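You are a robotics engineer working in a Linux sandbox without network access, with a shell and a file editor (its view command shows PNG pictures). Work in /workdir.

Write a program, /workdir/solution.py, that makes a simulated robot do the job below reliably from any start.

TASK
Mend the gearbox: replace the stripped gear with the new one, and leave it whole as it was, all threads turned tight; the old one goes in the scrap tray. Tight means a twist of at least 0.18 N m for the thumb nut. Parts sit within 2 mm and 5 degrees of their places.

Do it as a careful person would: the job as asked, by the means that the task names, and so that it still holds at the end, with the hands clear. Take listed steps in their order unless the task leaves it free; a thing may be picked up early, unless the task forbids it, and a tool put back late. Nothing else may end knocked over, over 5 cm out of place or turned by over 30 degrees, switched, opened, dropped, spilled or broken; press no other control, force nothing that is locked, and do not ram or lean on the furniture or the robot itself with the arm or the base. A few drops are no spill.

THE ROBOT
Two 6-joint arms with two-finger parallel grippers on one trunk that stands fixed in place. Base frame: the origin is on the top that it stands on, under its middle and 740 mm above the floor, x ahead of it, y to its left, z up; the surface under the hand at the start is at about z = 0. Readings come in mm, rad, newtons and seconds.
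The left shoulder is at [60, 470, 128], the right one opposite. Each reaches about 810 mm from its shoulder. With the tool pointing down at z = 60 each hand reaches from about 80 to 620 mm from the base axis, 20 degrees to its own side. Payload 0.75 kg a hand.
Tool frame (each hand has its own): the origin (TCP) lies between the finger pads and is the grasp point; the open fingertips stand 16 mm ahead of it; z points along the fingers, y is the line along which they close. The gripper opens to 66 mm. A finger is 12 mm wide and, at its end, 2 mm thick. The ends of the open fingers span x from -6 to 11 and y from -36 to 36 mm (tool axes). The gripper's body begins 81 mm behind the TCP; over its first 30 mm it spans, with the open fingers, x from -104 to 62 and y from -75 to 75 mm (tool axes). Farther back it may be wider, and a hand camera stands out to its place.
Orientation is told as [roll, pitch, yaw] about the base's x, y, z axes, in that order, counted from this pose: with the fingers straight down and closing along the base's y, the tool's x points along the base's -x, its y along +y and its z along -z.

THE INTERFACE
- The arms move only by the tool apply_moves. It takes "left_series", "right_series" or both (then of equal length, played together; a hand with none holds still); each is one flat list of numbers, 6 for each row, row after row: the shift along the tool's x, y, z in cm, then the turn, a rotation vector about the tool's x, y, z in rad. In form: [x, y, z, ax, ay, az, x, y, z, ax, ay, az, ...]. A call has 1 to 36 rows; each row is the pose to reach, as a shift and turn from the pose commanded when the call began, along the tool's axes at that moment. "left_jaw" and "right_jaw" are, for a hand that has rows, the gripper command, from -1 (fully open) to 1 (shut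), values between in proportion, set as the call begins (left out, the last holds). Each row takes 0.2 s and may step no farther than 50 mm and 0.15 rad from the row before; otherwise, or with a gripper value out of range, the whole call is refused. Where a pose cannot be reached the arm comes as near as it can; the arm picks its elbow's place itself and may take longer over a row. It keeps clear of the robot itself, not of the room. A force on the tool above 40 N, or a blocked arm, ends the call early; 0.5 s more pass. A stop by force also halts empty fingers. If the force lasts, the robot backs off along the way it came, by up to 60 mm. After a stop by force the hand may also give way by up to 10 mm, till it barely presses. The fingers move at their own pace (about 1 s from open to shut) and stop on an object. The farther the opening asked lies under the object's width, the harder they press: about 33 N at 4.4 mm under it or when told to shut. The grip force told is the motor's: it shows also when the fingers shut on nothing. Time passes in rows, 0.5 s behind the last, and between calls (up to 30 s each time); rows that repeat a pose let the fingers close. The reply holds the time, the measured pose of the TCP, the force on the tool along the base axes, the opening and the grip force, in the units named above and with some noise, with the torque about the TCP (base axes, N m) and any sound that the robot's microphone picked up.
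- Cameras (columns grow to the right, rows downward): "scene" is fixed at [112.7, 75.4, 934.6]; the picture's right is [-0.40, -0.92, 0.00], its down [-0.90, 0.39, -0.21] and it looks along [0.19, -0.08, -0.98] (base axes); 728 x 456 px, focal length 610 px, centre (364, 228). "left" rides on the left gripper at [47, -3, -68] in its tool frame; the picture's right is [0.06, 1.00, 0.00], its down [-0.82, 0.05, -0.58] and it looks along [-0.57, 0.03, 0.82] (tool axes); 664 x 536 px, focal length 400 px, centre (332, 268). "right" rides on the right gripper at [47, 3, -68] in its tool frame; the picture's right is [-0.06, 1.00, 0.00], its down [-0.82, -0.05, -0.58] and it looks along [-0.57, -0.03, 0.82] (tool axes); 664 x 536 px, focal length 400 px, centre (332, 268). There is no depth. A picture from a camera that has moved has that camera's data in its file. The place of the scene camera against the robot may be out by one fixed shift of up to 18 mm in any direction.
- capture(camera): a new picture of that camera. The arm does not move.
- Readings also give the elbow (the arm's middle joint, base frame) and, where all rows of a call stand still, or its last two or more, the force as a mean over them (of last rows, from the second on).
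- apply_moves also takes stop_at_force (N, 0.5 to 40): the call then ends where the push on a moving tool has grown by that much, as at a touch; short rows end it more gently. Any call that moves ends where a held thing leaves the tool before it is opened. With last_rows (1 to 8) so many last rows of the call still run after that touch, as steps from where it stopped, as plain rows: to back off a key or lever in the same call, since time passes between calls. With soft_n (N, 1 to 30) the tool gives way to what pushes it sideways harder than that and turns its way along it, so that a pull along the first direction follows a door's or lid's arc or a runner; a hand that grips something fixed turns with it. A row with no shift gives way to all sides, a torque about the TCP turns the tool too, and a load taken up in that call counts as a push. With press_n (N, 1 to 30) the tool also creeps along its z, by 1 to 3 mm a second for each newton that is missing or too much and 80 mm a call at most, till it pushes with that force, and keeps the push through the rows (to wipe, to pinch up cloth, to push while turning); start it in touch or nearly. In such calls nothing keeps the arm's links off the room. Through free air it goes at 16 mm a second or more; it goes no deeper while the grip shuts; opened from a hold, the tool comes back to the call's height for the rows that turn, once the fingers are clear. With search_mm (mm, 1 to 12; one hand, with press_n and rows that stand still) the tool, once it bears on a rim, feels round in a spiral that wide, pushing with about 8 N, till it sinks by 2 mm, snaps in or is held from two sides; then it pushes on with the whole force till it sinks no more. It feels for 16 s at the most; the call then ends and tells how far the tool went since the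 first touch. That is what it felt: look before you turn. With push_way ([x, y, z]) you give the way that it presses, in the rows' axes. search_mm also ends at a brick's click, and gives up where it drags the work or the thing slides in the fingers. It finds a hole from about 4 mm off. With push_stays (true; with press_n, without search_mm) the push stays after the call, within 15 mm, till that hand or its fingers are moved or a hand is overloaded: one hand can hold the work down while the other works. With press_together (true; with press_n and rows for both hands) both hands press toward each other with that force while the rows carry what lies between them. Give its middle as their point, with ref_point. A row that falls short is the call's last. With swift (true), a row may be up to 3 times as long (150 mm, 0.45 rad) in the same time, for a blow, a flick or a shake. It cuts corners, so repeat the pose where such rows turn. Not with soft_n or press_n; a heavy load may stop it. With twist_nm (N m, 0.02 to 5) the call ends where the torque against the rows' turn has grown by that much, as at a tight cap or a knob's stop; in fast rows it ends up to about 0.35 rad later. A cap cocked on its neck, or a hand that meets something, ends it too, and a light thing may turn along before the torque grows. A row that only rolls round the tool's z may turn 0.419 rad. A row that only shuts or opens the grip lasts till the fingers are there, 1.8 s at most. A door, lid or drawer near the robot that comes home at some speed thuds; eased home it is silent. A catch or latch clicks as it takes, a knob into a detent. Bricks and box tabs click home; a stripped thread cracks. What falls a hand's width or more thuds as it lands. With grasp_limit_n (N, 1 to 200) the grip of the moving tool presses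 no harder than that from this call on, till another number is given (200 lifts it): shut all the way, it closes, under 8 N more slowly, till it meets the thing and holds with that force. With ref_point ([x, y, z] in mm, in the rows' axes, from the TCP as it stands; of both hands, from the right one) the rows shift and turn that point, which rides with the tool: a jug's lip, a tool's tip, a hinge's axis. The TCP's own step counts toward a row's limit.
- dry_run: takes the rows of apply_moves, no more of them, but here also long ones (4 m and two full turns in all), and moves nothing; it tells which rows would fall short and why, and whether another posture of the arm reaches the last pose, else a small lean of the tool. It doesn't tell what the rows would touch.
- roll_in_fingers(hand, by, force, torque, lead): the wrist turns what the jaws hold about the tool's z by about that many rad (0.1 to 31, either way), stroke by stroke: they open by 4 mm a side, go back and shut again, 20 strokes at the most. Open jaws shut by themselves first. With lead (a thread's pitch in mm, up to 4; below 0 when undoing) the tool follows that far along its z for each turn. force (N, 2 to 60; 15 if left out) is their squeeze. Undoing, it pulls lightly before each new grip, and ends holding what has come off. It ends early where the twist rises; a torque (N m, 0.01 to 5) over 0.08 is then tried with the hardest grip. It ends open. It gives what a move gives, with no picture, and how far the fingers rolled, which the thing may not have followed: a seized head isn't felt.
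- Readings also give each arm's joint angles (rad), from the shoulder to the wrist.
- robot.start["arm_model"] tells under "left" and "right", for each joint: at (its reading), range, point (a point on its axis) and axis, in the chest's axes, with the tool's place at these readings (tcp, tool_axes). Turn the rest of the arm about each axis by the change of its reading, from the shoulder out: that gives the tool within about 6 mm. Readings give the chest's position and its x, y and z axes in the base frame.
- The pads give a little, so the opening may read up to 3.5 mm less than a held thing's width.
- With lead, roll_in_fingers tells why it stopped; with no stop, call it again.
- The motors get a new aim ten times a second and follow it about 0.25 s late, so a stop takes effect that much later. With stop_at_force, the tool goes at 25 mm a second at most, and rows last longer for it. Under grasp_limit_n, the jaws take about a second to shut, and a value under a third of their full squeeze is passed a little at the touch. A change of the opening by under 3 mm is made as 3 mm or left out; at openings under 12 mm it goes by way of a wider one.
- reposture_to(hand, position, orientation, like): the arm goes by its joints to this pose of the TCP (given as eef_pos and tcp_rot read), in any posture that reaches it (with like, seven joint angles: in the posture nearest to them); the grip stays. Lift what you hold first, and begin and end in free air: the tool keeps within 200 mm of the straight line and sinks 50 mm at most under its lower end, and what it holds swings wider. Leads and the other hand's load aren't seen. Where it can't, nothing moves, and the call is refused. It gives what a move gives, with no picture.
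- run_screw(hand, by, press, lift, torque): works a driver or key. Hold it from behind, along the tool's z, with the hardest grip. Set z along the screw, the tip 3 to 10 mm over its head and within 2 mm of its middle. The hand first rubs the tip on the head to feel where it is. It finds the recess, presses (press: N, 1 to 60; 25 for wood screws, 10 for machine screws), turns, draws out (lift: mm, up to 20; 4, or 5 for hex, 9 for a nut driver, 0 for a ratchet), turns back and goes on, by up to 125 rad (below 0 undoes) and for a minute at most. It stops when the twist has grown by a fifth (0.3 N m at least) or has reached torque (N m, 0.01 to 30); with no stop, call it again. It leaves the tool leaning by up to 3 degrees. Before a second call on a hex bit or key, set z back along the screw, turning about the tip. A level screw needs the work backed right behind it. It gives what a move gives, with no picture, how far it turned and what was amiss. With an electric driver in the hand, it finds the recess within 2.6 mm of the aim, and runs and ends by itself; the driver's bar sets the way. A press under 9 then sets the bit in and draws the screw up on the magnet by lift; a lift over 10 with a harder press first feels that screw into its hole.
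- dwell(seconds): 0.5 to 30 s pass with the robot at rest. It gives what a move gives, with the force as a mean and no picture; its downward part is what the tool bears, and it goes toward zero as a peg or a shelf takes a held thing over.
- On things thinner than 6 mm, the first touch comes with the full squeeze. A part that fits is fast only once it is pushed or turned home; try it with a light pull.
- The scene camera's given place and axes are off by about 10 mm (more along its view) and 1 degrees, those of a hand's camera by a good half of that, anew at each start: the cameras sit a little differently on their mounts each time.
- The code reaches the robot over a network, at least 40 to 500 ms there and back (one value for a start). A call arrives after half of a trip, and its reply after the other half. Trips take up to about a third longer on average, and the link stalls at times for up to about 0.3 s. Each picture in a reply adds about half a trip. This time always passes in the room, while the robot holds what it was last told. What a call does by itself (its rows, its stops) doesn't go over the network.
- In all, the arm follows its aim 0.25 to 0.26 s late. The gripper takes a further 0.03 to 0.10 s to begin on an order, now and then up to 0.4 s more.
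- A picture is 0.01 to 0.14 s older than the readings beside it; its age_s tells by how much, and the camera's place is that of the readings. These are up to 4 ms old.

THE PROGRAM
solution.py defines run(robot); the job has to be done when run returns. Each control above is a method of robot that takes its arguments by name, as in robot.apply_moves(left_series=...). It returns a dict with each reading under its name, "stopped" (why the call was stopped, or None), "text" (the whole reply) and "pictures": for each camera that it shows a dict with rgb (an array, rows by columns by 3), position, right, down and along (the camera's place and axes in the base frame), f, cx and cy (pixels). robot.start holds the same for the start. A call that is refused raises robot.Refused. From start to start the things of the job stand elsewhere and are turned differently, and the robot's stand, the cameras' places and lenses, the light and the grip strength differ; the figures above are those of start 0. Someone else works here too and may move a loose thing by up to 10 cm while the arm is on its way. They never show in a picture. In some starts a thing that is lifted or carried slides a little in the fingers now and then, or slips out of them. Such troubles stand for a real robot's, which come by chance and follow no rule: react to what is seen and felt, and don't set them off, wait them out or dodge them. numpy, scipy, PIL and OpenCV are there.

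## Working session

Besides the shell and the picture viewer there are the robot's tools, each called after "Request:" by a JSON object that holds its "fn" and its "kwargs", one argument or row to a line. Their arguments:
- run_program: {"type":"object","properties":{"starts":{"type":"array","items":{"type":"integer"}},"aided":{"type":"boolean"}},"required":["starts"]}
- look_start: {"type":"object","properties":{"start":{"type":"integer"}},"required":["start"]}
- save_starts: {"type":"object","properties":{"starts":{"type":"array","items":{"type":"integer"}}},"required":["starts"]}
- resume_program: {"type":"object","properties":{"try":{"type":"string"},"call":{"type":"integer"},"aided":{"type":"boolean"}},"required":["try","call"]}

Start 0 reads:
t: 0.0
left_eef_pos: [318.3, 153.7, 235.0]
left_tcp_rot: [0.016, 0.014, -0.005]
left_wrist_force: [-0.8, -0.8, 0.4]
left_ft_torque: [0.0, -0.03, 0.02]
left_gripper_width: 65.9
left_grasp_force: 0.0
left_joint angles: [0.885, 0.185, 0.0, 1.311, 0.0, 1.669, 0.88]
left_elbow: [132.0, 381.9, 412.1]
right_eef_pos: [323.8, -139.3, 235.1]
right_tcp_rot: [-0.016, 0.014, 0.007]
right_wrist_force: [0.7, 0.4, -0.1]
right_ft_torque: [-0.04, 0.01, 0.0]
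right_gripper_width: 65.9
right_grasp_force: 0.0
right_joint angles: [0.897, 0.237, 0.0, 1.234, 0.002, 1.689, 0.89]
right_elbow: [139.9, -368.8, 405.9]
chest position: [0.1, 0.1, 128.0]
chest axes: [[1.0, 0.0, 0.0], [0.0, 1.0, 0.0], [0.0, 0.0, 1.0]]
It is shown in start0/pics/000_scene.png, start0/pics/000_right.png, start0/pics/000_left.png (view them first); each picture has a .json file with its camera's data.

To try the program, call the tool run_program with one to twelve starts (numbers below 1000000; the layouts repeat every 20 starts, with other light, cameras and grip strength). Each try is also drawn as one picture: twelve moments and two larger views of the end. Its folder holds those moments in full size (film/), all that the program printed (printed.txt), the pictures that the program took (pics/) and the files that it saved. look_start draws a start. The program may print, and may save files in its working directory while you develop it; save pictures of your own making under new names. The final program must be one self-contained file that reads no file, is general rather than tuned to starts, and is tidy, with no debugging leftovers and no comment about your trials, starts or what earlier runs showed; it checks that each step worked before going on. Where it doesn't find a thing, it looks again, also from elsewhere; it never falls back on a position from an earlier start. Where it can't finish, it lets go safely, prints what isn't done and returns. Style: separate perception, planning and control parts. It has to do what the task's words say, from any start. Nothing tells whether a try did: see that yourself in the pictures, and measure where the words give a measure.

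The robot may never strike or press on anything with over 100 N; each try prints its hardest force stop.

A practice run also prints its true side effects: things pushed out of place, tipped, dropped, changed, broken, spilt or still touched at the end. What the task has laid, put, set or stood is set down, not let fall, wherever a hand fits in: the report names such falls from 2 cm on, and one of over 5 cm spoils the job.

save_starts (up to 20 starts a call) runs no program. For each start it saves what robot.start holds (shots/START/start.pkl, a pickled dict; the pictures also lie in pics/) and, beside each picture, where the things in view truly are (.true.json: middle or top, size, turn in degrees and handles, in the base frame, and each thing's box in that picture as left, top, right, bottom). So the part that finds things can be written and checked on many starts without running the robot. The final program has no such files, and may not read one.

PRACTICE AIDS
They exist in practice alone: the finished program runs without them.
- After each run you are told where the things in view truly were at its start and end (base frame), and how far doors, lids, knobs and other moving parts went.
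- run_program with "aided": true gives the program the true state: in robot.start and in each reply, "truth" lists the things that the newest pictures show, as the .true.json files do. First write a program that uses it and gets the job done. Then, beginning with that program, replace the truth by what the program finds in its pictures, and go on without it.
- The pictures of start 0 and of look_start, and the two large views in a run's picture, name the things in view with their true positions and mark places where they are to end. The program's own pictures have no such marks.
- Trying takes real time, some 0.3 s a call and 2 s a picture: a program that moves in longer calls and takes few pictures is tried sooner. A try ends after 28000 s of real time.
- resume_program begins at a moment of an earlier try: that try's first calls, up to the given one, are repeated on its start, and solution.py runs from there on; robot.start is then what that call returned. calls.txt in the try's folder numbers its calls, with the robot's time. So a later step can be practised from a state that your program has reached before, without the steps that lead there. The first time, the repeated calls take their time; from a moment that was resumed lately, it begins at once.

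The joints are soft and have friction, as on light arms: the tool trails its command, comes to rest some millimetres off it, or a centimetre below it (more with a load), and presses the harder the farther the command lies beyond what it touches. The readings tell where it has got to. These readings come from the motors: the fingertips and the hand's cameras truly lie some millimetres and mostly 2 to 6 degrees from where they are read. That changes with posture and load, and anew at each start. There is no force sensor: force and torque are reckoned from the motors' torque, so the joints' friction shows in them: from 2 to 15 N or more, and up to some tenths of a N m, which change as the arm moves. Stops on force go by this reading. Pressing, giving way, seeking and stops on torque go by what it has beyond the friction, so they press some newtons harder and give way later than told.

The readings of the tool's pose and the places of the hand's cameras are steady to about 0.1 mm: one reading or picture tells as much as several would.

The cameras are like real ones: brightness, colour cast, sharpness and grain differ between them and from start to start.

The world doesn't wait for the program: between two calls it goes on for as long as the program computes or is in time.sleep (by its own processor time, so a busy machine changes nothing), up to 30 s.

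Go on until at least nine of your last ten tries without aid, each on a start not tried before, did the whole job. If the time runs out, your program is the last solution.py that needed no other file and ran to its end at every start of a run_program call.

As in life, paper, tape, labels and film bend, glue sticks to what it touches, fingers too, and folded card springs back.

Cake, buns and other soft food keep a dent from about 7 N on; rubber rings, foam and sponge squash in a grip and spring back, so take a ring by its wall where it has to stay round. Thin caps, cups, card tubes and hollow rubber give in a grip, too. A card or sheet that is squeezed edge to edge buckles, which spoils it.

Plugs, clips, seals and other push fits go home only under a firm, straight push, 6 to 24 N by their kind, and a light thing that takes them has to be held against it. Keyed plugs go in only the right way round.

```bash
cd /workdir; ls -laR . | head -50; for f in start0/pics/*.json; do echo $f; cat $f; echo; done; nproc; free -g; python3 -V
```

```text
.:
total 16
drwxr-xr-x  4 agent agent 4096 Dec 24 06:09 .
drwxr-xr-x 22 root  root  4096 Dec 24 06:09 ..
drwxr-xr-x  2 agent agent 4096 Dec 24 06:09 pics
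drwxr-xr-x  3 agent agent 4096 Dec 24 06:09 start0

./pics:
total 8
drwxr-xr-x 2 agent agent 4096 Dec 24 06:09 .
drwxr-xr-x 4 agent agent 4096 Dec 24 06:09 ..

./start0:
total 12
drwxr-xr-x 3 agent agent 4096 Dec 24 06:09 .
drwxr-xr-x 4 agent agent 4096 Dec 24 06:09 ..
drwxr-xr-x 2 agent agent 4096 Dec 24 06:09 pics

./start0/pics:
total 1360
drwxr-xr-x 2 agent agent   4096 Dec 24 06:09 .
drwxr-xr-x 3 agent agent   4096 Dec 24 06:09 ..
-rw-r--r-- 1 agent agent    193 Jan  1  1970 000_left.json
-rw-r--r-- 1 agent agent 446650 Jan  1  1970 000_left.png
-rw-r--r-- 1 agent agent    198 Jan  1  1970 000_right.json
-rw-r--r-- 1 agent agent 386169 Jan  1  1970 000_right.png
-rw-r--r-- 1 agent agent    195 Jan  1  1970 000_scene.json
-rw-r--r-- 1 agent agent 531691 Jan  1  1970 000_scene.png
start0/pics/000_left.json
{"position": [272.2, 148.7, 304.1], "right": [-0.056, 0.9982, 0.0178], "down": [0.8238, 0.0361, 0.5656], "along": [0.564, 0.0463, -0.8245], "f": 399.9, "cx": 332.0, "cy": 268.0, "age_s": 0.077}
start0/pics/000_right.json
{"position": [277.8, -135.0, 305.1], "right": [0.0529, 0.9984, -0.0156], "down": [0.8238, -0.0348, 0.5659], "along": [0.5645, -0.0428, -0.8243], "f": 399.9, "cx": 332.0, "cy": 268.0, "age_s": 0.091}
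start0/pics/000_scene.json
{"position": [112.7, 75.4, 934.6], "right": [-0.4002, -0.9164, 0.0], "down": [-0.8956, 0.3911, -0.2118], "along": [0.1941, -0.0848, -0.9773], "f": 610.3, "cx": 364.0, "cy": 228.0, "age_s": 0.096}
2
               total        used        free      shared  buff/cache   available
Mem:               3           0           3           0           0           3
Swap:              0           0           0
Python 3.13.15
```

View /workdir/start0/pics/000_scene.png

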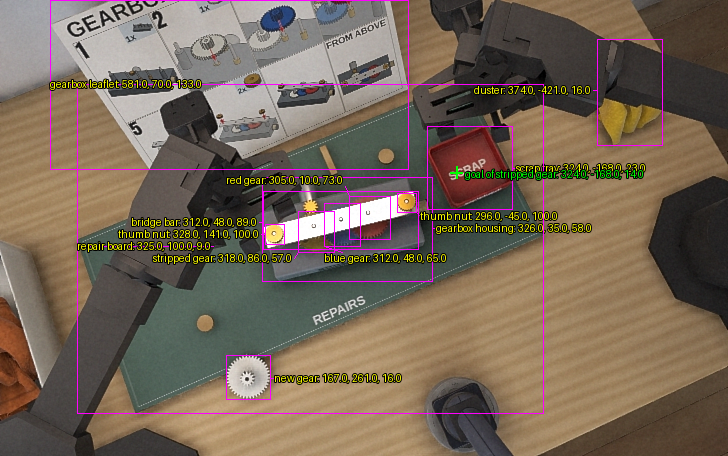

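View /workdir/start0/pics/000_right.png

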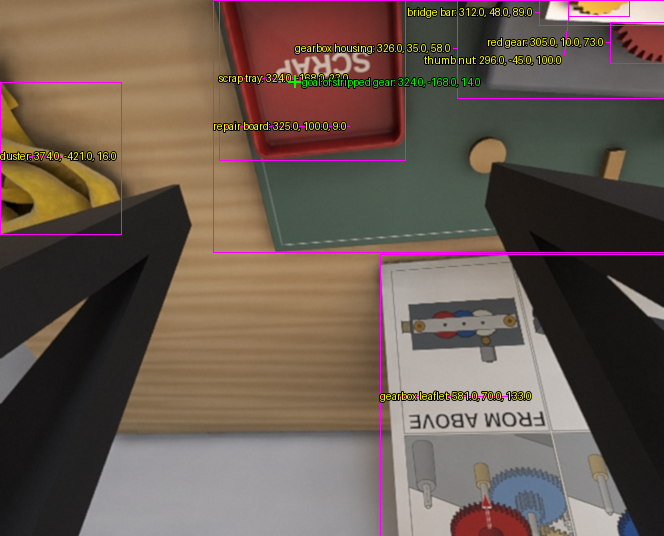

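View /workdir/start0/pics/000_left.png

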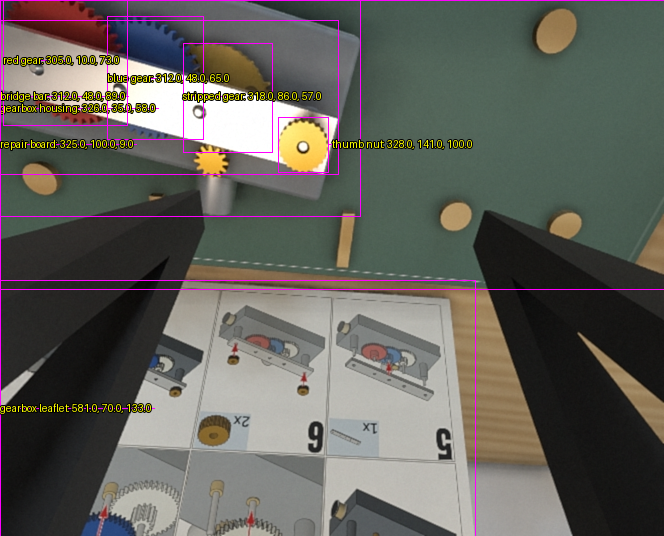

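Request:
{"fn": "save_starts", "kwargs": {
  "starts": [0,1,2,3,4,5,6,7,8,9,10,11,12,13,14,15,16,17,18,19]
}}

```text
shots/0: start.pkl, pics/000_scene.true.json, pics/000_right.true.json, pics/000_left.true.json
shots/1: start.pkl, pics/000_scene.true.json, pics/000_right.true.json, pics/000_left.true.json
shots/2: start.pkl, pics/000_scene.true.json, pics/000_right.true.json, pics/000_left.true.json
shots/3: start.pkl, pics/000_scene.true.json, pics/000_right.true.json, pics/000_left.true.json
shots/4: start.pkl, pics/000_scene.true.json, pics/000_right.true.json, pics/000_left.true.json
shots/5: start.pkl, pics/000_scene.true.json, pics/000_right.true.json, pics/000_left.true.json
shots/6: start.pkl, pics/000_scene.true.json, pics/000_right.true.json, pics/000_left.true.json
shots/7: start.pkl, pics/000_scene.true.json, pics/000_right.true.json, pics/000_left.true.json
shots/8: start.pkl, pics/000_scene.true.json, pics/000_right.true.json, pics/000_left.true.json
shots/9: start.pkl, pics/000_scene.true.json, pics/000_right.true.json, pics/000_left.true.json
shots/10: start.pkl, pics/000_scene.true.json, pics/000_right.true.json, pics/000_left.true.json
shots/11: start.pkl, pics/000_scene.true.json, pics/000_right.true.json, pics/000_left.true.json
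shots/12: start.pkl, pics/000_scene.true.json, pics/000_right.true.json, pics/000_left.true.json
shots/13: start.pkl, pics/000_scene.true.json, pics/000_right.true.json, pics/000_left.true.json
shots/14: start.pkl, pics/000_scene.true.json, pics/000_right.true.json, pics/000_left.true.json
shots/15: start.pkl, pics/000_scene.true.json, pics/000_right.true.json, pics/000_left.true.json
shots/16: start.pkl, pics/000_scene.true.json, pics/000_right.true.json, pics/000_left.true.json
shots/17: start.pkl, pics/000_scene.true.json, pics/000_right.true.json, pics/000_left.true.json
shots/18: start.pkl, pics/000_scene.true.json, pics/000_right.true.json, pics/000_left.true.json
shots/19: start.pkl, pics/000_scene.true.json, pics/000_right.true.json, pics/000_left.true.json
```

```bash
cd /workdir; ls -R shots/0; cat shots/0/pics/000_scene.true.json; python3 -c "
import pickle
d=pickle.load(open('shots/0/start.pkl','rb'))
for k,v in d.items():
    if k=='pictures':
        for c,p in v.items(): print(c,{a:(b if a!='rgb' else b.shape) for a,b in p.items()})
    else: print(k,repr(v))
"; pip list 2>/dev/null
```

```text
shots/0:
pics
start.pkl

shots/0/pics:
000_left.json
000_left.png
000_left.true.json
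000_right.json
000_right.png
000_right.true.json
000_scene.json
000_scene.png
000_scene.true.json
{"time_s": 0.0, "things": [{"name": "gearbox housing", "centre": [326.0, 35.0, 58.0], "size": [246.0, 137.0, 95.0], "yaw": -100.0, "tilt": 0, "foot_top_z": [10.0, 105.0], "box": [262, 177, 432, 281]}, {"name": "new gear", "centre": [167.0, 261.0, 16.0], "size": [60.0, 60.0, 20.0], "yaw": -119.0, "tilt": 13, "foot_top_z": [-2.0, 35.0], "box": [226, 355, 270, 399]}, {"name": "blue gear", "centre": [312.0, 48.0, 65.0], "size": [60.0, 60.0, 20.0], "yaw": -100.0, "tilt": 0, "foot_top_z": [55.0, 75.0], "box": [324, 203, 360, 246]}, {"name": "red gear", "centre": [305.0, 10.0, 73.0], "size": [60.0, 60.0, 20.0], "yaw": -100.0, "tilt": 0, "foot_top_z": [63.0, 83.0], "box": [349, 196, 390, 239]}, {"name": "bridge bar", "centre": [312.0, 48.0, 89.0], "size": [216.0, 30.0, 8.0], "yaw": -100.0, "tilt": 0, "foot_top_z": [85.0, 93.0], "box": [263, 191, 418, 249]}, {"name": "thumb nut", "centre": [328.0, 141.0, 100.0], "size": [25.0, 25.0, 14.0], "yaw": -100.0, "tilt": 0, "foot_top_z": [93.0, 107.0], "box": [265, 224, 284, 244]}, {"name": "thumb nut", "centre": [296.0, -45.0, 100.0], "size": [25.0, 25.0, 14.0], "yaw": -100.0, "tilt": 0, "foot_top_z": [93.0, 107.0], "box": [397, 193, 416, 212]}, {"name": "stripped gear", "centre": [318.0, 86.0, 57.0], "size": [60.0, 60.0, 20.0], "yaw": -100.0, "tilt": 0, "foot_top_z": [47.0, 67.0], "box": [298, 211, 334, 252]}, {"name": "scrap", "top": [324.0, -168.0, 14.0], "size": [94.0, 94.0], "yaw": -90.0}, {"name": "scrap tray", "centre": [324.0, -168.0, 23.0], "size": [100.0, 100.0, 26.0], "yaw": -90.0, "tilt": 0, "foot_top_z": [10.0, 36.0], "box": [427, 126, 512, 209]}, {"name": "repair board", "centre": [325.0, 100.0, 9.0], "size": [660.0, 280.0, 18.0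], "yaw": -90.0, "tilt": 0, "foot_top_z": [0.0, 18.0], "box": [77, 84, 543, 413]}, {"name": "gearbox leaflet", "centre": [581.0, 70.0, 133.0], "size": [420.0, 193.0, 265.0], "yaw": -89.0, "tilt": 0, "foot_top_z": [0.0, 265.0], "box": [50, 0, 408, 169]}, {"name": "duster", "centre": [374.0, -421.0, 16.0], "corners": [[269.0, -395.0, 10.0], [305.0, -499.0, 29.0], [492.0, -418.0, 7.0], [487.0, -362.0, 14.0]], "top_z": 49.0, "own_corners": [[296.0, -471.0, 1.0], [269.0, -395.0, 10.0], [463.0, -411.0, 1.0], [377.0, -510.0, 4.0]], "lies_open": 0.3, "box": [597, 39, 662, 145]}]}stopped None
text 't: 0.0\nleft_eef_pos: [318.3, 153.7, 235.0]\nleft_tcp_rot: [0.016, 0.014, -0.005]\nleft_wrist_force: [-0.8, -0.8, 0.4]\nleft_ft_torque: [0.0, -0.03, 0.02]\nleft_gripper_width: 65.9\nleft_grasp_force: 0.0\nleft_joint angles: [0.885, 0.185, 0.0, 1.311, 0.0, 1.669, 0.88]\nleft_elbow: [132.0, 381.9, 412.1]\nright_eef_pos: [323.8, -139.3, 235.1]\nright_tcp_rot: [-0.016, 0.014, 0.007]\nright_wrist_force: [0.7, 0.4, -0.1]\nright_ft_torque: [-0.04, 0.01, 0.0]\nright_gripper_width: 65.9\nright_grasp_force: 0.0\nright_joint angles: [0.897, 0.237, 0.0, 1.234, 0.002, 1.689, 0.89]\nright_elbow: [139.9, -368.8, 405.9]\nchest position: [0.1, 0.1, 128.0]\nchest axes: [[1.0, 0.0, 0.0], [0.0, 1.0, 0.0], [0.0, 0.0, 1.0]]'
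t 0.0
left_eef_pos [318.3, 153.7, 235.0]
left_tcp_rot [0.016, 0.014, -0.005]
left_wrist_force [-0.8, -0.8, 0.4]
left_ft_torque [0.0, -0.03, 0.02]
left_gripper_width 65.9
left_grasp_force 0.0
left_joint angles [0.885, 0.185, 0.0, 1.311, 0.0, 1.669, 0.88]
left_elbow [132.0, 381.9, 412.1]
right_eef_pos [323.8, -139.3, 235.1]
right_tcp_rot [-0.016, 0.014, 0.007]
right_wrist_force [0.7, 0.4, -0.1]
right_ft_torque [-0.04, 0.01, 0.0]
right_gripper_width 65.9
right_grasp_force 0.0
right_joint angles [0.897, 0.237, 0.0, 1.234, 0.002, 1.689, 0.89]
right_elbow [139.9, -368.8, 405.9]
chest position [0.1, 0.1, 128.0]
chest axes [[1.0, 0.0, 0.0], [0.0, 1.0, 0.0], [0.0, 0.0, 1.0]]
scene {'position': array([112.7,  75.4, 934.6]), 'right': array([-0.4002, -0.9164,  0.    ]), 'down': array([-0.8956,  0.3911, -0.2118]), 'along': array([ 0.1941, -0.0848, -0.9773]), 'f': 610.3, 'cx': 364.0, 'cy': 228.0, 'age_s': 0.096, 'rgb': (456, 728, 3)}
right {'position': array([ 277.8, -135. ,  305.1]), 'right': array([ 0.0529,  0.9984, -0.0156]), 'down': array([ 0.8238, -0.0348,  0.5659]), 'along': array([ 0.5645, -0.0428, -0.8243]), 'f': 399.9, 'cx': 332.0, 'cy': 268.0, 'age_s': 0.091, 'rgb': (536, 664, 3)}
left {'position': array([272.2, 148.7, 304.1]), 'right': array([-0.056 ,  0.9982,  0.0178]), 'down': array([0.8238, 0.0361, 0.5656]), 'along': array([ 0.564 ,  0.0463, -0.8245]), 'f': 399.9, 'cx': 332.0, 'cy': 268.0, 'age_s': 0.077, 'rgb': (536, 664, 3)}
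arm_model {'left': {'at': [0.88541, 0.18413, 0.0, 1.31057, 0.00087, 1.66801, 0.88], 'range': [[-3.05433, 3.05433], [-1.81514, 1.22173], [0.0, 0.0], [0.03491, 3.10669], [-3.05433, 3.05433], [-1.8326, 2.19911], [-3.05433, 3.05433]], 'point': [[60.0, 470.0, -48.0], [60.0, 470.0, 0.0], [60.0, 470.0, 0.0], [131.8, 382.1, 284.1], [258.1, 227.8, 299.2], [321.2, 150.6, 306.8], [319.7, 152.2, 202.1]], 'axis': [[0.0, 0.0, -1.0], [0.7741, 0.633, 0.0], [0.0, 0.0, 0.0], [0.7741, 0.633, 0.0], [-0.6312, 0.7719, -0.076], [0.7742, 0.633, -0.0008], [0.014, -0.0158, 0.9998]], 'slides': [False, False, False, False, False, False, False], 'tcp': [318.5, 153.7, 107.1], 'tool_axes': [[-0.9999, 0.0045, 0.0133], [0.0047, 0.9999, 0.0157], [-0.0132, 0.0158, -0.9998]]}, 'right': {'at': [0.89727, 0.23824, 0.0, 1.23465, 0.00087, 1.68983, 0.89029], 'range': [[-3.05433, 3.05433], [-1.81514, 1.22173], [0.0, 0.0], [0.03491, 3.10669], [-3.05433, 3.05433], [-1.8326, 2.19911], [-3.05433, 3.05433]], 'point': [[60.0, -470.0, -48.0], [60.0, -470.0, 0.0], [60.0, -470.0, 0.0], [140.3, -369.4, 277.5], [264.4, -213.9, 297.1], [326.5, -136.1, 306.8], [325.0, -137.7, 202.1]], 'axis': [[0.0, 0.0, 1.0], [-0.7816, 0.6238, 0.0], [0.0, 0.0, 0.0], [-0.7816, 0.6238, 0.0], [0.6208, 0.7779, 0.0978], [-0.7817, 0.6237, 0.0009], [-0.0139, -0.016, -0.9998]], 'slides': [False, False, False, False, False, False, False], 'tcp': [323.8, -139.3, 107.1], 'tool_axes': [[-0.9999, -0.0062, 0.0132], [-0.0064, 0.9999, -0.0159], [-0.0131, -0.0159, -0.9998]]}}
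```

```bash
cd /workdir; python3 -c "
import json
for s in range(20):
    t=json.load(open(f'shots/{s}/pics/000_scene.true.json'))['things']
    print('---',s)
    for x in t:
        print('  ',x['name'],x.get('centre',x.get('top')),x.get('size'),x.get('yaw'),x.get('tilt'),x.get('foot_top_z'))
" | head -330
python3 -c "
from PIL import Image
for k in range(4):
    im=Image.new('RGB',(728*2,456*3))
    for i in range(5):
        s=k*5+i
        im.paste(Image.open(f'/workdir/shots/{s}/pics/000_scene.png'),((i%2)*728,(i//2)*456))
    im.save(f'/workdir/pics/sheet{k}.png')
"
```

```text
--- 0
   gearbox housing [326.0, 35.0, 58.0] [246.0, 137.0, 95.0] -100.0 0 [10.0, 105.0]
   new gear [167.0, 261.0, 16.0] [60.0, 60.0, 20.0] -119.0 13 [-2.0, 35.0]
   blue gear [312.0, 48.0, 65.0] [60.0, 60.0, 20.0] -100.0 0 [55.0, 75.0]
   red gear [305.0, 10.0, 73.0] [60.0, 60.0, 20.0] -100.0 0 [63.0, 83.0]
   bridge bar [312.0, 48.0, 89.0] [216.0, 30.0, 8.0] -100.0 0 [85.0, 93.0]
   thumb nut [328.0, 141.0, 100.0] [25.0, 25.0, 14.0] -100.0 0 [93.0, 107.0]
   thumb nut [296.0, -45.0, 100.0] [25.0, 25.0, 14.0] -100.0 0 [93.0, 107.0]
   stripped gear [318.0, 86.0, 57.0] [60.0, 60.0, 20.0] -100.0 0 [47.0, 67.0]
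   scrap [324.0, -168.0, 14.0] [94.0, 94.0] -90.0 None None
   scrap tray [324.0, -168.0, 23.0] [100.0, 100.0, 26.0] -90.0 0 [10.0, 36.0]
   repair board [325.0, 100.0, 9.0] [660.0, 280.0, 18.0] -90.0 0 [0.0, 18.0]
   gearbox leaflet [581.0, 70.0, 133.0] [420.0, 193.0, 265.0] -89.0 0 [0.0, 265.0]
   duster [374.0, -421.0, 16.0] None None None None
--- 1
   gearbox housing [319.0, 55.0, 58.0] [246.0, 137.0, 95.0] -81.0 0 [10.0, 105.0]
   new gear [339.0, 263.0, 20.0] [60.0, 60.0, 20.0] -61.0 0 [10.0, 30.0]
   blue gear [301.0, 63.0, 65.0] [60.0, 60.0, 20.0] -81.0 0 [55.0, 75.0]
   red gear [307.0, 24.0, 73.0] [60.0, 60.0, 20.0] -81.0 0 [63.0, 83.0]
   bridge bar [301.0, 63.0, 89.0] [216.0, 30.0, 8.0] -81.0 0 [85.0, 93.0]
   thumb nut [285.0, 155.0, 100.0] [25.0, 25.0, 14.0] -81.0 0 [93.0, 107.0]
   thumb nut [316.0, -30.0, 100.0] [25.0, 25.0, 14.0] -81.0 0 [93.0, 107.0]
   stripped gear [294.0, 101.0, 57.0] [60.0, 60.0, 20.0] -81.0 0 [47.0, 67.0]
   scrap [368.0, -200.0, 14.0] [94.0, 94.0] -88.0 None None
   scrap tray [368.0, -200.0, 23.0] [100.0, 100.0, 26.0] -88.0 0 [10.0, 36.0]
   repair board [360.0, 68.0, 9.0] [660.0, 280.0, 18.0] -88.0 0 [0.0, 18.0]
   gearbox leaflet [647.0, 22.0, 133.0] [420.0, 193.0, 265.0] -83.0 0 [0.0, 265.0]
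   duster [425.0, -471.0, 16.0] None None None None
--- 2
   gearbox housing [324.0, 82.0, 58.0] [246.0, 137.0, 95.0] -96.0 0 [10.0, 105.0]
   new gear [309.0, 336.0, 20.0] [60.0, 60.0, 20.0] 76.0 0 [10.0, 30.0]
   blue gear [309.0, 94.0, 65.0] [60.0, 60.0, 20.0] -96.0 0 [55.0, 75.0]
   red gear [305.0, 55.0, 73.0] [60.0, 60.0, 20.0] -96.0 0 [63.0, 83.0]
   bridge bar [309.0, 94.0, 89.0] [216.0, 30.0, 8.0] -96.0 0 [85.0, 93.0]
   thumb nut [319.0, 187.0, 100.0] [25.0, 25.0, 14.0] -96.0 0 [93.0, 107.0]
   thumb nut [299.0, 0.0, 100.0] [25.0, 25.0, 14.0] -96.0 0 [93.0, 107.0]
   stripped gear [313.0, 132.0, 57.0] [60.0, 60.0, 20.0] -96.0 0 [47.0, 67.0]
   scrap [325.0, -168.0, 14.0] [94.0, 94.0] -90.0 None None
   repair board [325.0, 100.0, 9.0] [660.0, 280.0, 18.0] -90.0 0 [0.0, 18.0]
   scrap tray [325.0, -168.0, 23.0] [100.0, 100.0, 26.0] -90.0 0 [10.0, 36.0]
   gearbox leaflet [590.0, 150.0, 133.0] [420.0, 193.0, 265.0] -89.0 0 [0.0, 265.0]
   orange club t-shirt [350.0, 613.0, 39.0] None None None None
   duster [374.0, -421.0, 16.0] None None None None
--- 3
   gearbox housing [342.0, 49.0, 58.0] [246.0, 137.0, 95.0] -95.0 0 [10.0, 105.0]
   new gear [215.0, 221.0, 16.0] [60.0, 60.0, 20.0] 95.0 12 [0.0, 32.0]
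   blue gear [326.0, 61.0, 65.0] [60.0, 60.0, 20.0] -95.0 0 [55.0, 75.0]
   red gear [323.0, 22.0, 73.0] [60.0, 60.0, 20.0] -95.0 0 [63.0, 83.0]
   bridge bar [326.0, 61.0, 89.0] [216.0, 30.0, 8.0] -95.0 0 [85.0, 93.0]
   thumb nut [334.0, 154.0, 100.0] [25.0, 25.0, 14.0] -95.0 0 [93.0, 107.0]
   thumb nut [319.0, -33.0, 100.0] [25.0, 25.0, 14.0] -95.0 0 [93.0, 107.0]
   stripped gear [330.0, 100.0, 57.0] [60.0, 60.0, 20.0] -95.0 0 [47.0, 67.0]
   scrap [375.0, -218.0, 14.0] [94.0, 94.0] -90.0 None None
   repair board [375.0, 50.0, 9.0] [660.0, 280.0, 18.0] -90.0 0 [0.0, 18.0]
   scrap tray [375.0, -218.0, 23.0] [100.0, 100.0, 26.0] -90.0 0 [10.0, 36.0]
   gearbox leaflet [658.0, 15.0, 133.0] [420.0, 193.0, 265.0] -87.0 0 [0.0, 265.0]
--- 4
   gearbox housing [381.0, -17.0, 58.0] [246.0, 137.0, 95.0] -102.0 0 [10.0, 105.0]
   new gear [353.0, 188.0, 24.0] [60.0, 60.0, 20.0] 133.0 7 [9.0, 38.0]
   blue gear [367.0, -4.0, 65.0] [60.0, 60.0, 20.0] -102.0 0 [55.0, 75.0]
   red gear [359.0, -42.0, 73.0] [60.0, 60.0, 20.0] -102.0 0 [63.0, 83.0]
   bridge bar [367.0, -4.0, 89.0] [216.0, 30.0, 8.0] -102.0 0 [85.0, 93.0]
   thumb nut [386.0, 88.0, 100.0] [25.0, 25.0, 14.0] -102.0 0 [93.0, 107.0]
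   thumb nut [348.0, -96.0, 100.0] [25.0, 25.0, 14.0] -102.0 0 [93.0, 107.0]
   stripped gear [375.0, 34.0, 57.0] [60.0, 60.0, 20.0] -102.0 0 [47.0, 67.0]
   scrap [385.0, -257.0, 14.0] [94.0, 94.0] -89.0 None None
   scrap tray [385.0, -257.0, 23.0] [100.0, 100.0, 26.0] -89.0 0 [10.0, 36.0]
   repair board [380.0, 11.0, 9.0] [660.0, 280.0, 18.0] -89.0 0 [0.0, 18.0]
   gearbox leaflet [656.0, 24.0, 133.0] [420.0, 193.0, 265.0] -90.0 0 [0.0, 265.0]
   duster [424.0, -521.0, 16.0] None None None None
--- 5
   gearbox housing [276.0, 66.0, 58.0] [246.0, 137.0, 95.0] -104.0 0 [10.0, 105.0]
   new gear [280.0, 346.0, 20.0] [60.0, 60.0, 20.0] -111.0 0 [10.0, 30.0]
   blue gear [263.0, 80.0, 65.0] [60.0, 60.0, 20.0] -104.0 0 [55.0, 75.0]
   red gear [253.0, 42.0, 73.0] [60.0, 60.0, 20.0] -104.0 0 [63.0, 83.0]
   bridge bar [263.0, 80.0, 89.0] [216.0, 30.0, 8.0] -104.0 0 [85.0, 93.0]
   thumb nut [286.0, 171.0, 100.0] [25.0, 25.0, 14.0] -104.0 0 [93.0, 107.0]
   thumb nut [239.0, -12.0, 100.0] [25.0, 25.0, 14.0] -104.0 0 [93.0, 107.0]
   stripped gear [272.0, 117.0, 57.0] [60.0, 60.0, 20.0] -104.0 0 [47.0, 67.0]
   scrap [304.0, -200.0, 14.0] [94.0, 94.0] -91.0 None None
   scrap tray [304.0, -200.0, 23.0] [100.0, 100.0, 26.0] -91.0 0 [10.0, 36.0]
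   repair board [311.0, 68.0, 9.0] [660.0, 280.0, 18.0] -91.0 0 [0.0, 18.0]
   gearbox leaflet [586.0, 58.0, 133.0] [420.0, 193.0, 265.0] -93.0 0 [0.0, 265.0]
   duster [375.0, -471.0, 16.0] None None None None
--- 6
   gearbox housing [349.0, 84.0, 58.0] [246.0, 137.0, 95.0] -86.0 0 [10.0, 105.0]
   new gear [285.0, 345.0, 20.0] [60.0, 60.0, 20.0] 165.0 0 [10.0, 30.0]
   blue gear [331.0, 93.0, 65.0] [60.0, 60.0, 20.0] -86.0 0 [55.0, 75.0]
   red gear [334.0, 55.0, 73.0] [60.0, 60.0, 20.0] -86.0 0 [63.0, 83.0]
   bridge bar [332.0, 93.0, 89.0] [216.0, 30.0, 8.0] -86.0 0 [85.0, 93.0]
   thumb nut [326.0, 187.0, 100.0] [25.0, 25.0, 14.0] -86.0 0 [93.0, 107.0]
   thumb nut [337.0, -1.0, 100.0] [25.0, 25.0, 14.0] -86.0 0 [93.0, 107.0]
   stripped gear [329.0, 132.0, 57.0] [60.0, 60.0, 20.0] -86.0 0 [47.0, 67.0]
   scrap [312.0, -187.0, 14.0] [94.0, 94.0] -91.0 None None
   scrap tray [312.0, -187.0, 23.0] [100.0, 100.0, 26.0] -91.0 0 [10.0, 36.0]
   repair board [319.0, 80.0, 9.0] [660.0, 280.0, 18.0] -91.0 0 [0.0, 18.0]
   gearbox leaflet [594.0, 132.0, 133.0] [420.0, 193.0, 265.0] -94.0 0 [0.0, 265.0]
   spacer box [705.0, 268.0, 444.0] [99.0, 59.0, 47.0] -91.0 0 [420.0, 467.0]
   orange club t-shirt [350.0, 613.0, 39.0] None None None None
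   switch box [705.0, 156.0, 444.0] [99.0, 59.0, 47.0] -88.0 0 [420.0, 467.0]
   laundry tub [340.0, 622.0, 45.0] [310.0, 240.0, 90.0] 180.0 0 [0.0, 90.0]
--- 7
   gearbox housing [330.0, 64.0, 58.0] [246.0, 137.0, 95.0] -86.0 0 [10.0, 105.0]
   new gear [287.0, 315.0, 20.0] [60.0, 60.0, 20.0] 165.0 0 [10.0, 30.0]
   blue gear [313.0, 73.0, 65.0] [60.0, 60.0, 20.0] -86.0 0 [55.0, 75.0]
   red gear [315.0, 34.0, 73.0] [60.0, 60.0, 20.0] -86.0 0 [63.0, 83.0]
   bridge bar [313.0, 73.0, 89.0] [216.0, 30.0, 8.0] -86.0 0 [85.0, 93.0]
   thumb nut [307.0, 167.0, 100.0] [25.0, 25.0, 14.0] -86.0 0 [93.0, 107.0]
   thumb nut [319.0, -21.0, 100.0] [25.0, 25.0, 14.0] -86.0 0 [93.0, 107.0]
   stripped gear [310.0, 112.0, 57.0] [60.0, 60.0, 20.0] -86.0 0 [47.0, 67.0]
   scrap [308.0, -218.0, 14.0] [94.0, 94.0] -93.0 None None
   scrap tray [308.0, -218.0, 23.0] [100.0, 100.0, 26.0] -93.0 0 [10.0, 36.0]
   repair board [320.0, 50.0, 9.0] [660.0, 280.0, 18.0] -93.0 0 [0.0, 18.0]
   gearbox leaflet [602.0, 104.0, 133.0] [420.0, 193.0, 265.0] -90.0 0 [0.0, 265.0]
   duster [375.0, -421.0, 16.0] None None None None
--- 8
   gearbox housing [403.0, 30.0, 58.0] [246.0, 137.0, 95.0] -83.0 0 [10.0, 105.0]
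   new gear [326.0, 271.0, 24.0] [60.0, 60.0, 20.0] -166.0 8 [9.0, 39.0]
   blue gear [385.0, 38.0, 65.0] [60.0, 60.0, 20.0] -83.0 0 [55.0, 75.0]
   red gear [390.0, -1.0, 73.0] [60.0, 60.0, 20.0] -83.0 0 [63.0, 83.0]
   bridge bar [385.0, 38.0, 89.0] [216.0, 30.0, 8.0] -83.0 0 [85.0, 93.0]
   thumb nut [374.0, 131.0, 100.0] [25.0, 25.0, 14.0] -83.0 0 [93.0, 107.0]
   thumb nut [397.0, -55.0, 100.0] [25.0, 25.0, 14.0] -83.0 0 [93.0, 107.0]
   stripped gear [381.0, 77.0, 57.0] [60.0, 60.0, 20.0] -83.0 0 [47.0, 67.0]
   scrap [374.0, -221.0, 14.0] [94.0, 94.0] -91.0 None None
   scrap tray [374.0, -221.0, 23.0] [100.0, 100.0, 26.0] -91.0 0 [10.0, 36.0]
   repair board [379.0, 47.0, 9.0] [660.0, 280.0, 18.0] -91.0 0 [0.0, 18.0]
   gearbox leaflet [640.0, 49.0, 133.0] [420.0, 193.0, 265.0] -89.0 0 [0.0, 265.0]
   duster [424.0, -471.0, 16.0] None None None None
--- 9
   gearbox housing [324.0, -116.0, 58.0] [246.0, 137.0, 95.0] -115.0 0 [10.0, 105.0]
   new gear [286.0, 163.0, 20.0] [60.0, 60.0, 20.0] 17.0 0 [10.0, 30.0]
   blue gear [313.0, -100.0, 65.0] [60.0, 60.0, 20.0] -115.0 0 [55.0, 75.0]
   red gear [297.0, -136.0, 73.0] [60.0, 60.0, 20.0] -115.0 0 [63.0, 83.0]
   bridge bar [313.0, -100.0, 89.0] [216.0, 30.0, 8.0] -115.0 0 [85.0, 93.0]
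   thumb nut [352.0, -15.0, 100.0] [25.0, 25.0, 14.0] -115.0 0 [93.0, 107.0]
   thumb nut [274.0, -186.0, 100.0] [25.0, 25.0, 14.0] -115.0 0 [93.0, 107.0]
   stripped gear [329.0, -65.0, 57.0] [60.0, 60.0, 20.0] -115.0 0 [47.0, 67.0]
   scrap [329.0, -344.0, 14.0] [94.0, 94.0] -89.0 None None
   orange club t-shirt [350.0, 463.0, 39.0] None None None None
   laundry tub [340.0, 472.0, 45.0] [310.0, 240.0, 90.0] -180.0 0 [0.0, 90.0]
   scrap tray [329.0, -344.0, 23.0] [100.0, 100.0, 26.0] -89.0 0 [10.0, 36.0]
   duster [375.0, -571.0, 16.0] None None None None
   repair board [325.0, -76.0, 9.0] [660.0, 280.0, 18.0] -89.0 0 [0.0, 18.0]
--- 10
   gearbox housing [377.0, 51.0, 58.0] [246.0, 137.0, 95.0] -101.0 0 [10.0, 105.0]
   new gear [326.0, 323.0, 20.0] [60.0, 60.0, 20.0] 136.0 0 [10.0, 30.0]
   blue gear [362.0, 64.0, 65.0] [60.0, 60.0, 20.0] -101.0 0 [55.0, 75.0]
   red gear [355.0, 25.0, 73.0] [60.0, 60.0, 20.0] -101.0 0 [63.0, 83.0]
   bridge bar [362.0, 64.0, 89.0] [216.0, 30.0, 8.0] -101.0 0 [85.0, 93.0]
   thumb nut [380.0, 156.0, 100.0] [25.0, 25.0, 14.0] -101.0 0 [93.0, 107.0]
   thumb nut [345.0, -29.0, 100.0] [25.0, 25.0, 14.0] -101.0 0 [93.0, 107.0]
   stripped gear [370.0, 102.0, 57.0] [60.0, 60.0, 20.0] -101.0 0 [47.0, 67.0]
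   scrap [384.0, -190.0, 14.0] [94.0, 94.0] -88.0 None None
   repair board [373.0, 78.0, 9.0] [660.0, 280.0, 18.0] -88.0 0 [0.0, 18.0]
   scrap tray [384.0, -190.0, 23.0] [100.0, 100.0, 26.0] -88.0 0 [10.0, 36.0]
   gearbox leaflet [648.0, 77.0, 133.0] [420.0, 193.0, 265.0] -91.0 0 [0.0, 265.0]
   duster [424.0, -471.0, 16.0] None None None None
   orange club t-shirt [400.0, 563.0, 39.0] None None None None
--- 11
   gearbox housing [264.0, -33.0, 58.0] [246.0, 137.0, 95.0] -92.0 0 [10.0, 105.0]
   new gear [170.0, 210.0, 17.0] [60.0, 60.0, 20.0] 129.0 13 [-3.0, 36.0]
   blue gear [247.0, -23.0, 65.0] [60.0, 60.0, 20.0] -92.0 0 [55.0, 75.0]
   red gear [246.0, -62.0, 73.0] [60.0, 60.0, 20.0] -92.0 0 [63.0, 83.0]
   bridge bar [247.0, -23.0, 89.0] [216.0, 30.0, 8.0] -92.0 0 [85.0, 93.0]
   thumb nut [250.0, 71.0, 100.0] [25.0, 25.0, 14.0] -92.0 0 [93.0, 107.0]
   thumb nut [244.0, -117.0, 100.0] [25.0, 25.0, 14.0] -92.0 0 [93.0, 107.0]
   stripped gear [249.0, 16.0, 57.0] [60.0, 60.0, 20.0] -92.0 0 [47.0, 67.0]
   scrap [312.0, -228.0, 14.0] [94.0, 94.0] -92.0 None None
   scrap tray [312.0, -228.0, 23.0] [100.0, 100.0, 26.0] -92.0 0 [10.0, 36.0]
   repair board [320.0, 40.0, 9.0] [660.0, 280.0, 18.0] -92.0 0 [0.0, 18.0]
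   gearbox leaflet [591.0, 96.0, 133.0] [420.0, 193.0, 265.0] -90.0 0 [0.0, 265.0]
   duster [375.0, -471.0, 16.0] None None None None
--- 12
   gearbox housing [324.0, 47.0, 58.0] [246.0, 137.0, 95.0] -84.0 0 [10.0, 105.0]
   new gear [313.0, 368.0, 20.0] [60.0, 60.0, 20.0] -75.0 0 [10.0, 30.0]
   blue gear [307.0, 55.0, 65.0] [60.0, 60.0, 20.0] -84.0 0 [55.0, 75.0]
   red gear [311.0, 16.0, 73.0] [60.0, 60.0, 20.0] -84.0 0 [63.0, 83.0]
   bridge bar [307.0, 55.0, 89.0] [216.0, 30.0, 8.0] -84.0 0 [85.0, 93.0]
   thumb nut [297.0, 149.0, 100.0] [25.0, 25.0, 14.0] -84.0 0 [93.0, 107.0]
   thumb nut [317.0, -38.0, 100.0] [25.0, 25.0, 14.0] -84.0 0 [93.0, 107.0]
   stripped gear [303.0, 94.0, 57.0] [60.0, 60.0, 20.0] -84.0 0 [47.0, 67.0]
   scrap [384.0, -170.0, 14.0] [94.0, 94.0] -87.0 None None
   scrap tray [384.0, -170.0, 23.0] [100.0, 100.0, 26.0] -87.0 0 [10.0, 36.0]
   repair board [371.0, 97.0, 9.0] [660.0, 280.0, 18.0] -87.0 0 [0.0, 18.0]
   gearbox leaflet [639.0, 118.0, 133.0] [420.0, 193.0, 265.0] -90.0 0 [0.0, 265.0]
   duster [425.0, -421.0, 16.0] None None None None
   orange club t-shirt [400.0, 613.0, 39.0] None None None None
--- 13
   gearbox housing [303.0, 25.0, 58.0] [246.0, 137.0, 95.0] -91.0 0 [10.0, 105.0]
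   new gear [284.0, 361.0, 20.0] [60.0, 60.0, 20.0] 14.0 0 [10.0, 30.0]
   blue gear [286.0, 35.0, 65.0] [60.0, 60.0, 20.0] -91.0 0 [55.0, 75.0]
   red gear [286.0, -4.0, 73.0] [60.0, 60.0, 20.0] -91.0 0 [63.0, 83.0]
   bridge bar [286.0, 35.0, 89.0] [216.0, 30.0, 8.0] -91.0 0 [85.0, 93.0]
   thumb nut [287.0, 129.0, 100.0] [25.0, 25.0, 14.0] -91.0 0 [93.0, 107.0]
   thumb nut [285.0, -59.0, 100.0] [25.0, 25.0, 14.0] -91.0 0 [93.0, 107.0]
   stripped gear [287.0, 74.0, 57.0] [60.0, 60.0, 20.0] -91.0 0 [47.0, 67.0]
   scrap [331.0, -174.0, 14.0] [94.0, 94.0] -87.0 None None
   repair board [316.0, 94.0, 9.0] [660.0, 280.0, 18.0] -87.0 0 [0.0, 18.0]
   scrap tray [331.0, -174.0, 23.0] [100.0, 100.0, 26.0] -87.0 0 [10.0, 36.0]
   gearbox leaflet [606.0, 87.0, 133.0] [420.0, 193.0, 265.0] -93.0 0 [0.0, 265.0]
   duster [374.0, -421.0, 16.0] None None None None
--- 14
   gearbox housing [334.0, 0.0, 58.0] [246.0, 137.0, 95.0] -77.0 0 [10.0, 105.0]
   new gear [348.0, 266.0, 20.0] [60.0, 60.0, 20.0] 136.0 0 [10.0, 30.0]
   blue gear [316.0, 6.0, 65.0] [60.0, 60.0, 20.0] -77.0 0 [55.0, 75.0]
   red gear [325.0, -32.0, 73.0] [60.0, 60.0, 20.0] -77.0 0 [63.0, 83.0]
   bridge bar [316.0, 6.0, 89.0] [216.0, 30.0, 8.0] -77.0 0 [85.0, 93.0]
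   thumb nut [295.0, 98.0, 100.0] [25.0, 25.0, 14.0] -77.0 0 [93.0, 107.0]
   thumb nut [337.0, -86.0, 100.0] [25.0, 25.0, 14.0] -77.0 0 [93.0, 107.0]
   stripped gear [307.0, 44.0, 57.0] [60.0, 60.0, 20.0] -77.0 0 [47.0, 67.0]
   scrap [373.0, -234.0, 14.0] [94.0, 94.0] -89.0 None None
   scrap tray [373.0, -234.0, 23.0] [100.0, 100.0, 26.0] -89.0 0 [10.0, 36.0]
   repair board [368.0, 34.0, 9.0] [660.0, 280.0, 18.0] -89.0 0 [0.0, 18.0]
   gearbox leaflet [643.0, 41.0, 133.0] [420.0, 193.0, 265.0] -85.0 0 [0.0, 265.0]
   duster [424.0, -521.0, 16.0] None None None None
--- 15
   gearbox housing [395.0, -9.0, 58.0] [246.0, 137.0, 95.0] -117.0 0 [10.0, 105.0]
   new gear [336.0, 261.0, 20.0] [60.0, 60.0, 20.0] 65.0 0 [10.0, 30.0]
   blue gear [385.0, 8.0, 65.0] [60.0, 60.0, 20.0] -117.0 0 [55.0, 75.0]
   red gear [367.0, -27.0, 73.0] [60.0, 60.0, 20.0] -117.0 0 [63.0, 83.0]
   bridge bar [385.0, 8.0, 89.0] [216.0, 30.0, 8.0] -117.0 0 [85.0, 93.0]
   thumb nut [427.0, 92.0, 100.0] [25.0, 25.0, 14.0] -117.0 0 [93.0, 107.0]
   thumb nut [342.0, -76.0, 100.0] [25.0, 25.0, 14.0] -117.0 0 [93.0, 107.0]
   stripped gear [402.0, 42.0, 57.0] [60.0, 60.0, 20.0] -117.0 0 [47.0, 67.0]
   scrap [369.0, -223.0, 14.0] [94.0, 94.0] -89.0 None None
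   scrap tray [369.0, -223.0, 23.0] [100.0, 100.0, 26.0] -89.0 0 [10.0, 36.0]
   repair board [365.0, 45.0, 9.0] [660.0, 280.0, 18.0] -89.0 0 [0.0, 18.0]
   gearbox leaflet [655.0, 61.0, 133.0] [420.0, 193.0, 265.0] -87.0 0 [0.0, 265.0]
   duster [424.0, -471.0, 16.0] None None None None
--- 16
   gearbox housing [380.0, 24.0, 58.0] [246.0, 137.0, 95.0] -80.0 0 [10.0, 105.0]
   new gear [339.0, 280.0, 20.0] [60.0, 60.0, 20.0] 79.0 0 [10.0, 30.0]
   blue gear [362.0, 31.0, 65.0] [60.0, 60.0, 20.0] -80.0 0 [55.0, 75.0]
   red gear [369.0, -7.0, 73.0] [60.0, 60.0, 20.0] -80.0 0 [63.0, 83.0]
   bridge bar [362.0, 31.0, 89.0] [216.0, 30.0, 8.0] -80.0 0 [85.0, 93.0]
   thumb nut [346.0, 124.0, 100.0] [25.0, 25.0, 14.0] -80.0 0 [93.0, 107.0]
   thumb nut [379.0, -61.0, 100.0] [25.0, 25.0, 14.0] -80.0 0 [93.0, 107.0]
   stripped gear [356.0, 70.0, 57.0] [60.0, 60.0, 20.0] -80.0 0 [47.0, 67.0]
   scrap [384.0, -208.0, 14.0] [94.0, 94.0] -88.0 None None
   repair board [375.0, 59.0, 9.0] [660.0, 280.0, 18.0] -88.0 0 [0.0, 18.0]
   scrap tray [384.0, -208.0, 23.0] [100.0, 100.0, 26.0] -88.0 0 [10.0, 36.0]
   gearbox leaflet [643.0, 36.0, 133.0] [420.0, 193.0, 265.0] -91.0 0 [0.0, 265.0]
   duster [424.0, -471.0, 16.0] None None None None
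--- 17
   gearbox housing [351.0, 30.0, 58.0] [246.0, 137.0, 95.0] -108.0 0 [10.0, 105.0]
   new gear [225.0, 221.0, 20.0] [60.0, 60.0, 20.0] 151.0 0 [10.0, 30.0]
   blue gear [338.0, 45.0, 65.0] [60.0, 60.0, 20.0] -108.0 0 [55.0, 75.0]
   red gear [326.0, 8.0, 73.0] [60.0, 60.0, 20.0] -108.0 0 [63.0, 83.0]
   bridge bar [338.0, 45.0, 89.0] [216.0, 30.0, 8.0] -108.0 0 [85.0, 93.0]
   thumb nut [367.0, 134.0, 100.0] [25.0, 25.0, 14.0] -108.0 0 [93.0, 107.0]
   thumb nut [309.0, -44.0, 100.0] [25.0, 25.0, 14.0] -108.0 0 [93.0, 107.0]
   stripped gear [350.0, 82.0, 57.0] [60.0, 60.0, 20.0] -108.0 0 [47.0, 67.0]
   scrap [377.0, -195.0, 14.0] [94.0, 94.0] -87.0 None None
   repair board [361.0, 73.0, 9.0] [660.0, 280.0, 18.0] -87.0 0 [0.0, 18.0]
   scrap tray [377.0, -195.0, 23.0] [100.0, 100.0, 26.0] -87.0 0 [10.0, 36.0]
   gearbox leaflet [651.0, 5.0, 133.0] [420.0, 193.0, 265.0] -85.0 0 [0.0, 265.0]
   duster [425.0, -471.0, 16.0] None None None None
--- 18
   gearbox housing [320.0, -91.0, 58.0] [246.0, 137.0, 95.0] -99.0 0 [10.0, 105.0]
   new gear [255.0, 206.0, 23.0] [60.0, 60.0, 20.0] -28.0 7 [8.0, 39.0]
   blue gear [305.0, -78.0, 65.0] [60.0, 60.0, 20.0] -99.0 0 [55.0, 75.0]
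   red gear [299.0, -117.0, 73.0] [60.0, 60.0, 20.0] -99.0 0 [63.0, 83.0]
   bridge bar [305.0, -78.0, 89.0] [216.0, 30.0, 8.0] -99.0 0 [85.0, 93.0]
   thumb nut [320.0, 15.0, 100.0] [25.0, 25.0, 14.0] -99.0 0 [93.0, 107.0]
   thumb nut [291.0, -171.0, 100.0] [25.0, 25.0, 14.0] -99.0 0 [93.0, 107.0]
   stripped gear [312.0, -40.0, 57.0] [60.0, 60.0, 20.0] -99.0 0 [47.0, 67.0]
   scrap [332.0, -291.0, 14.0] [94.0, 94.0] -89.0 None None
   repair board [328.0, -23.0, 9.0] [660.0, 280.0, 18.0] -89.0 0 [0.0, 18.0]
   scrap tray [332.0, -291.0, 23.0] [100.0, 100.0, 26.0] -89.0 0 [10.0, 36.0]
   gearbox leaflet [601.0, -87.0, 133.0] [420.0, 193.0, 265.0] -92.0 0 [0.0, 265.0]
   duster [374.0, -571.0, 16.0] None None None None
--- 19
   gearbox housing [379.0, 74.0, 58.0] [246.0, 137.0, 95.0] -91.0 0 [10.0, 105.0]
   new gear [304.0, 260.0, 27.0] [60.0, 60.0, 20.0] -88.0 0 [17.0, 37.0]
   blue gear [363.0, 85.0, 65.0] [60.0, 60.0, 20.0] -91.0 0 [55.0, 75.0]
   red gear [362.0, 46.0, 73.0] [60.0, 60.0, 20.0] -91.0 0 [63.0, 83.0]
   bridge bar [363.0, 85.0, 89.0] [216.0, 30.0, 8.0] -91.0 0 [85.0, 93.0]
   thumb nut [366.0, 179.0, 100.0] [25.0, 25.0, 14.0] -91.0 0 [93.0, 107.0]
   thumb nut [361.0, -9.0, 100.0] [25.0, 25.0, 14.0] -91.0 0 [93.0, 107.0]
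   stripped gear [364.0, 124.0, 57.0] [60.0, 60.0, 20.0] -91.0 0 [47.0, 67.0]
   scrap [381.0, -196.0, 14.0] [94.0, 94.0] -88.0 None None
   scrap tray [381.0, -196.0, 23.0] [100.0, 100.0, 26.0] -88.0 0 [10.0, 36.0]
   repair board [371.0, 72.0, 9.0] [660.0, 280.0, 18.0] -88.0 0 [0.0, 18.0]
   gearbox leaflet [646.0, 91.0, 133.0] [420.0, 193.0, 265.0] -89.0 0 [0.0, 265.0]
   duster [425.0, -421.0, 16.0] None None None None
```

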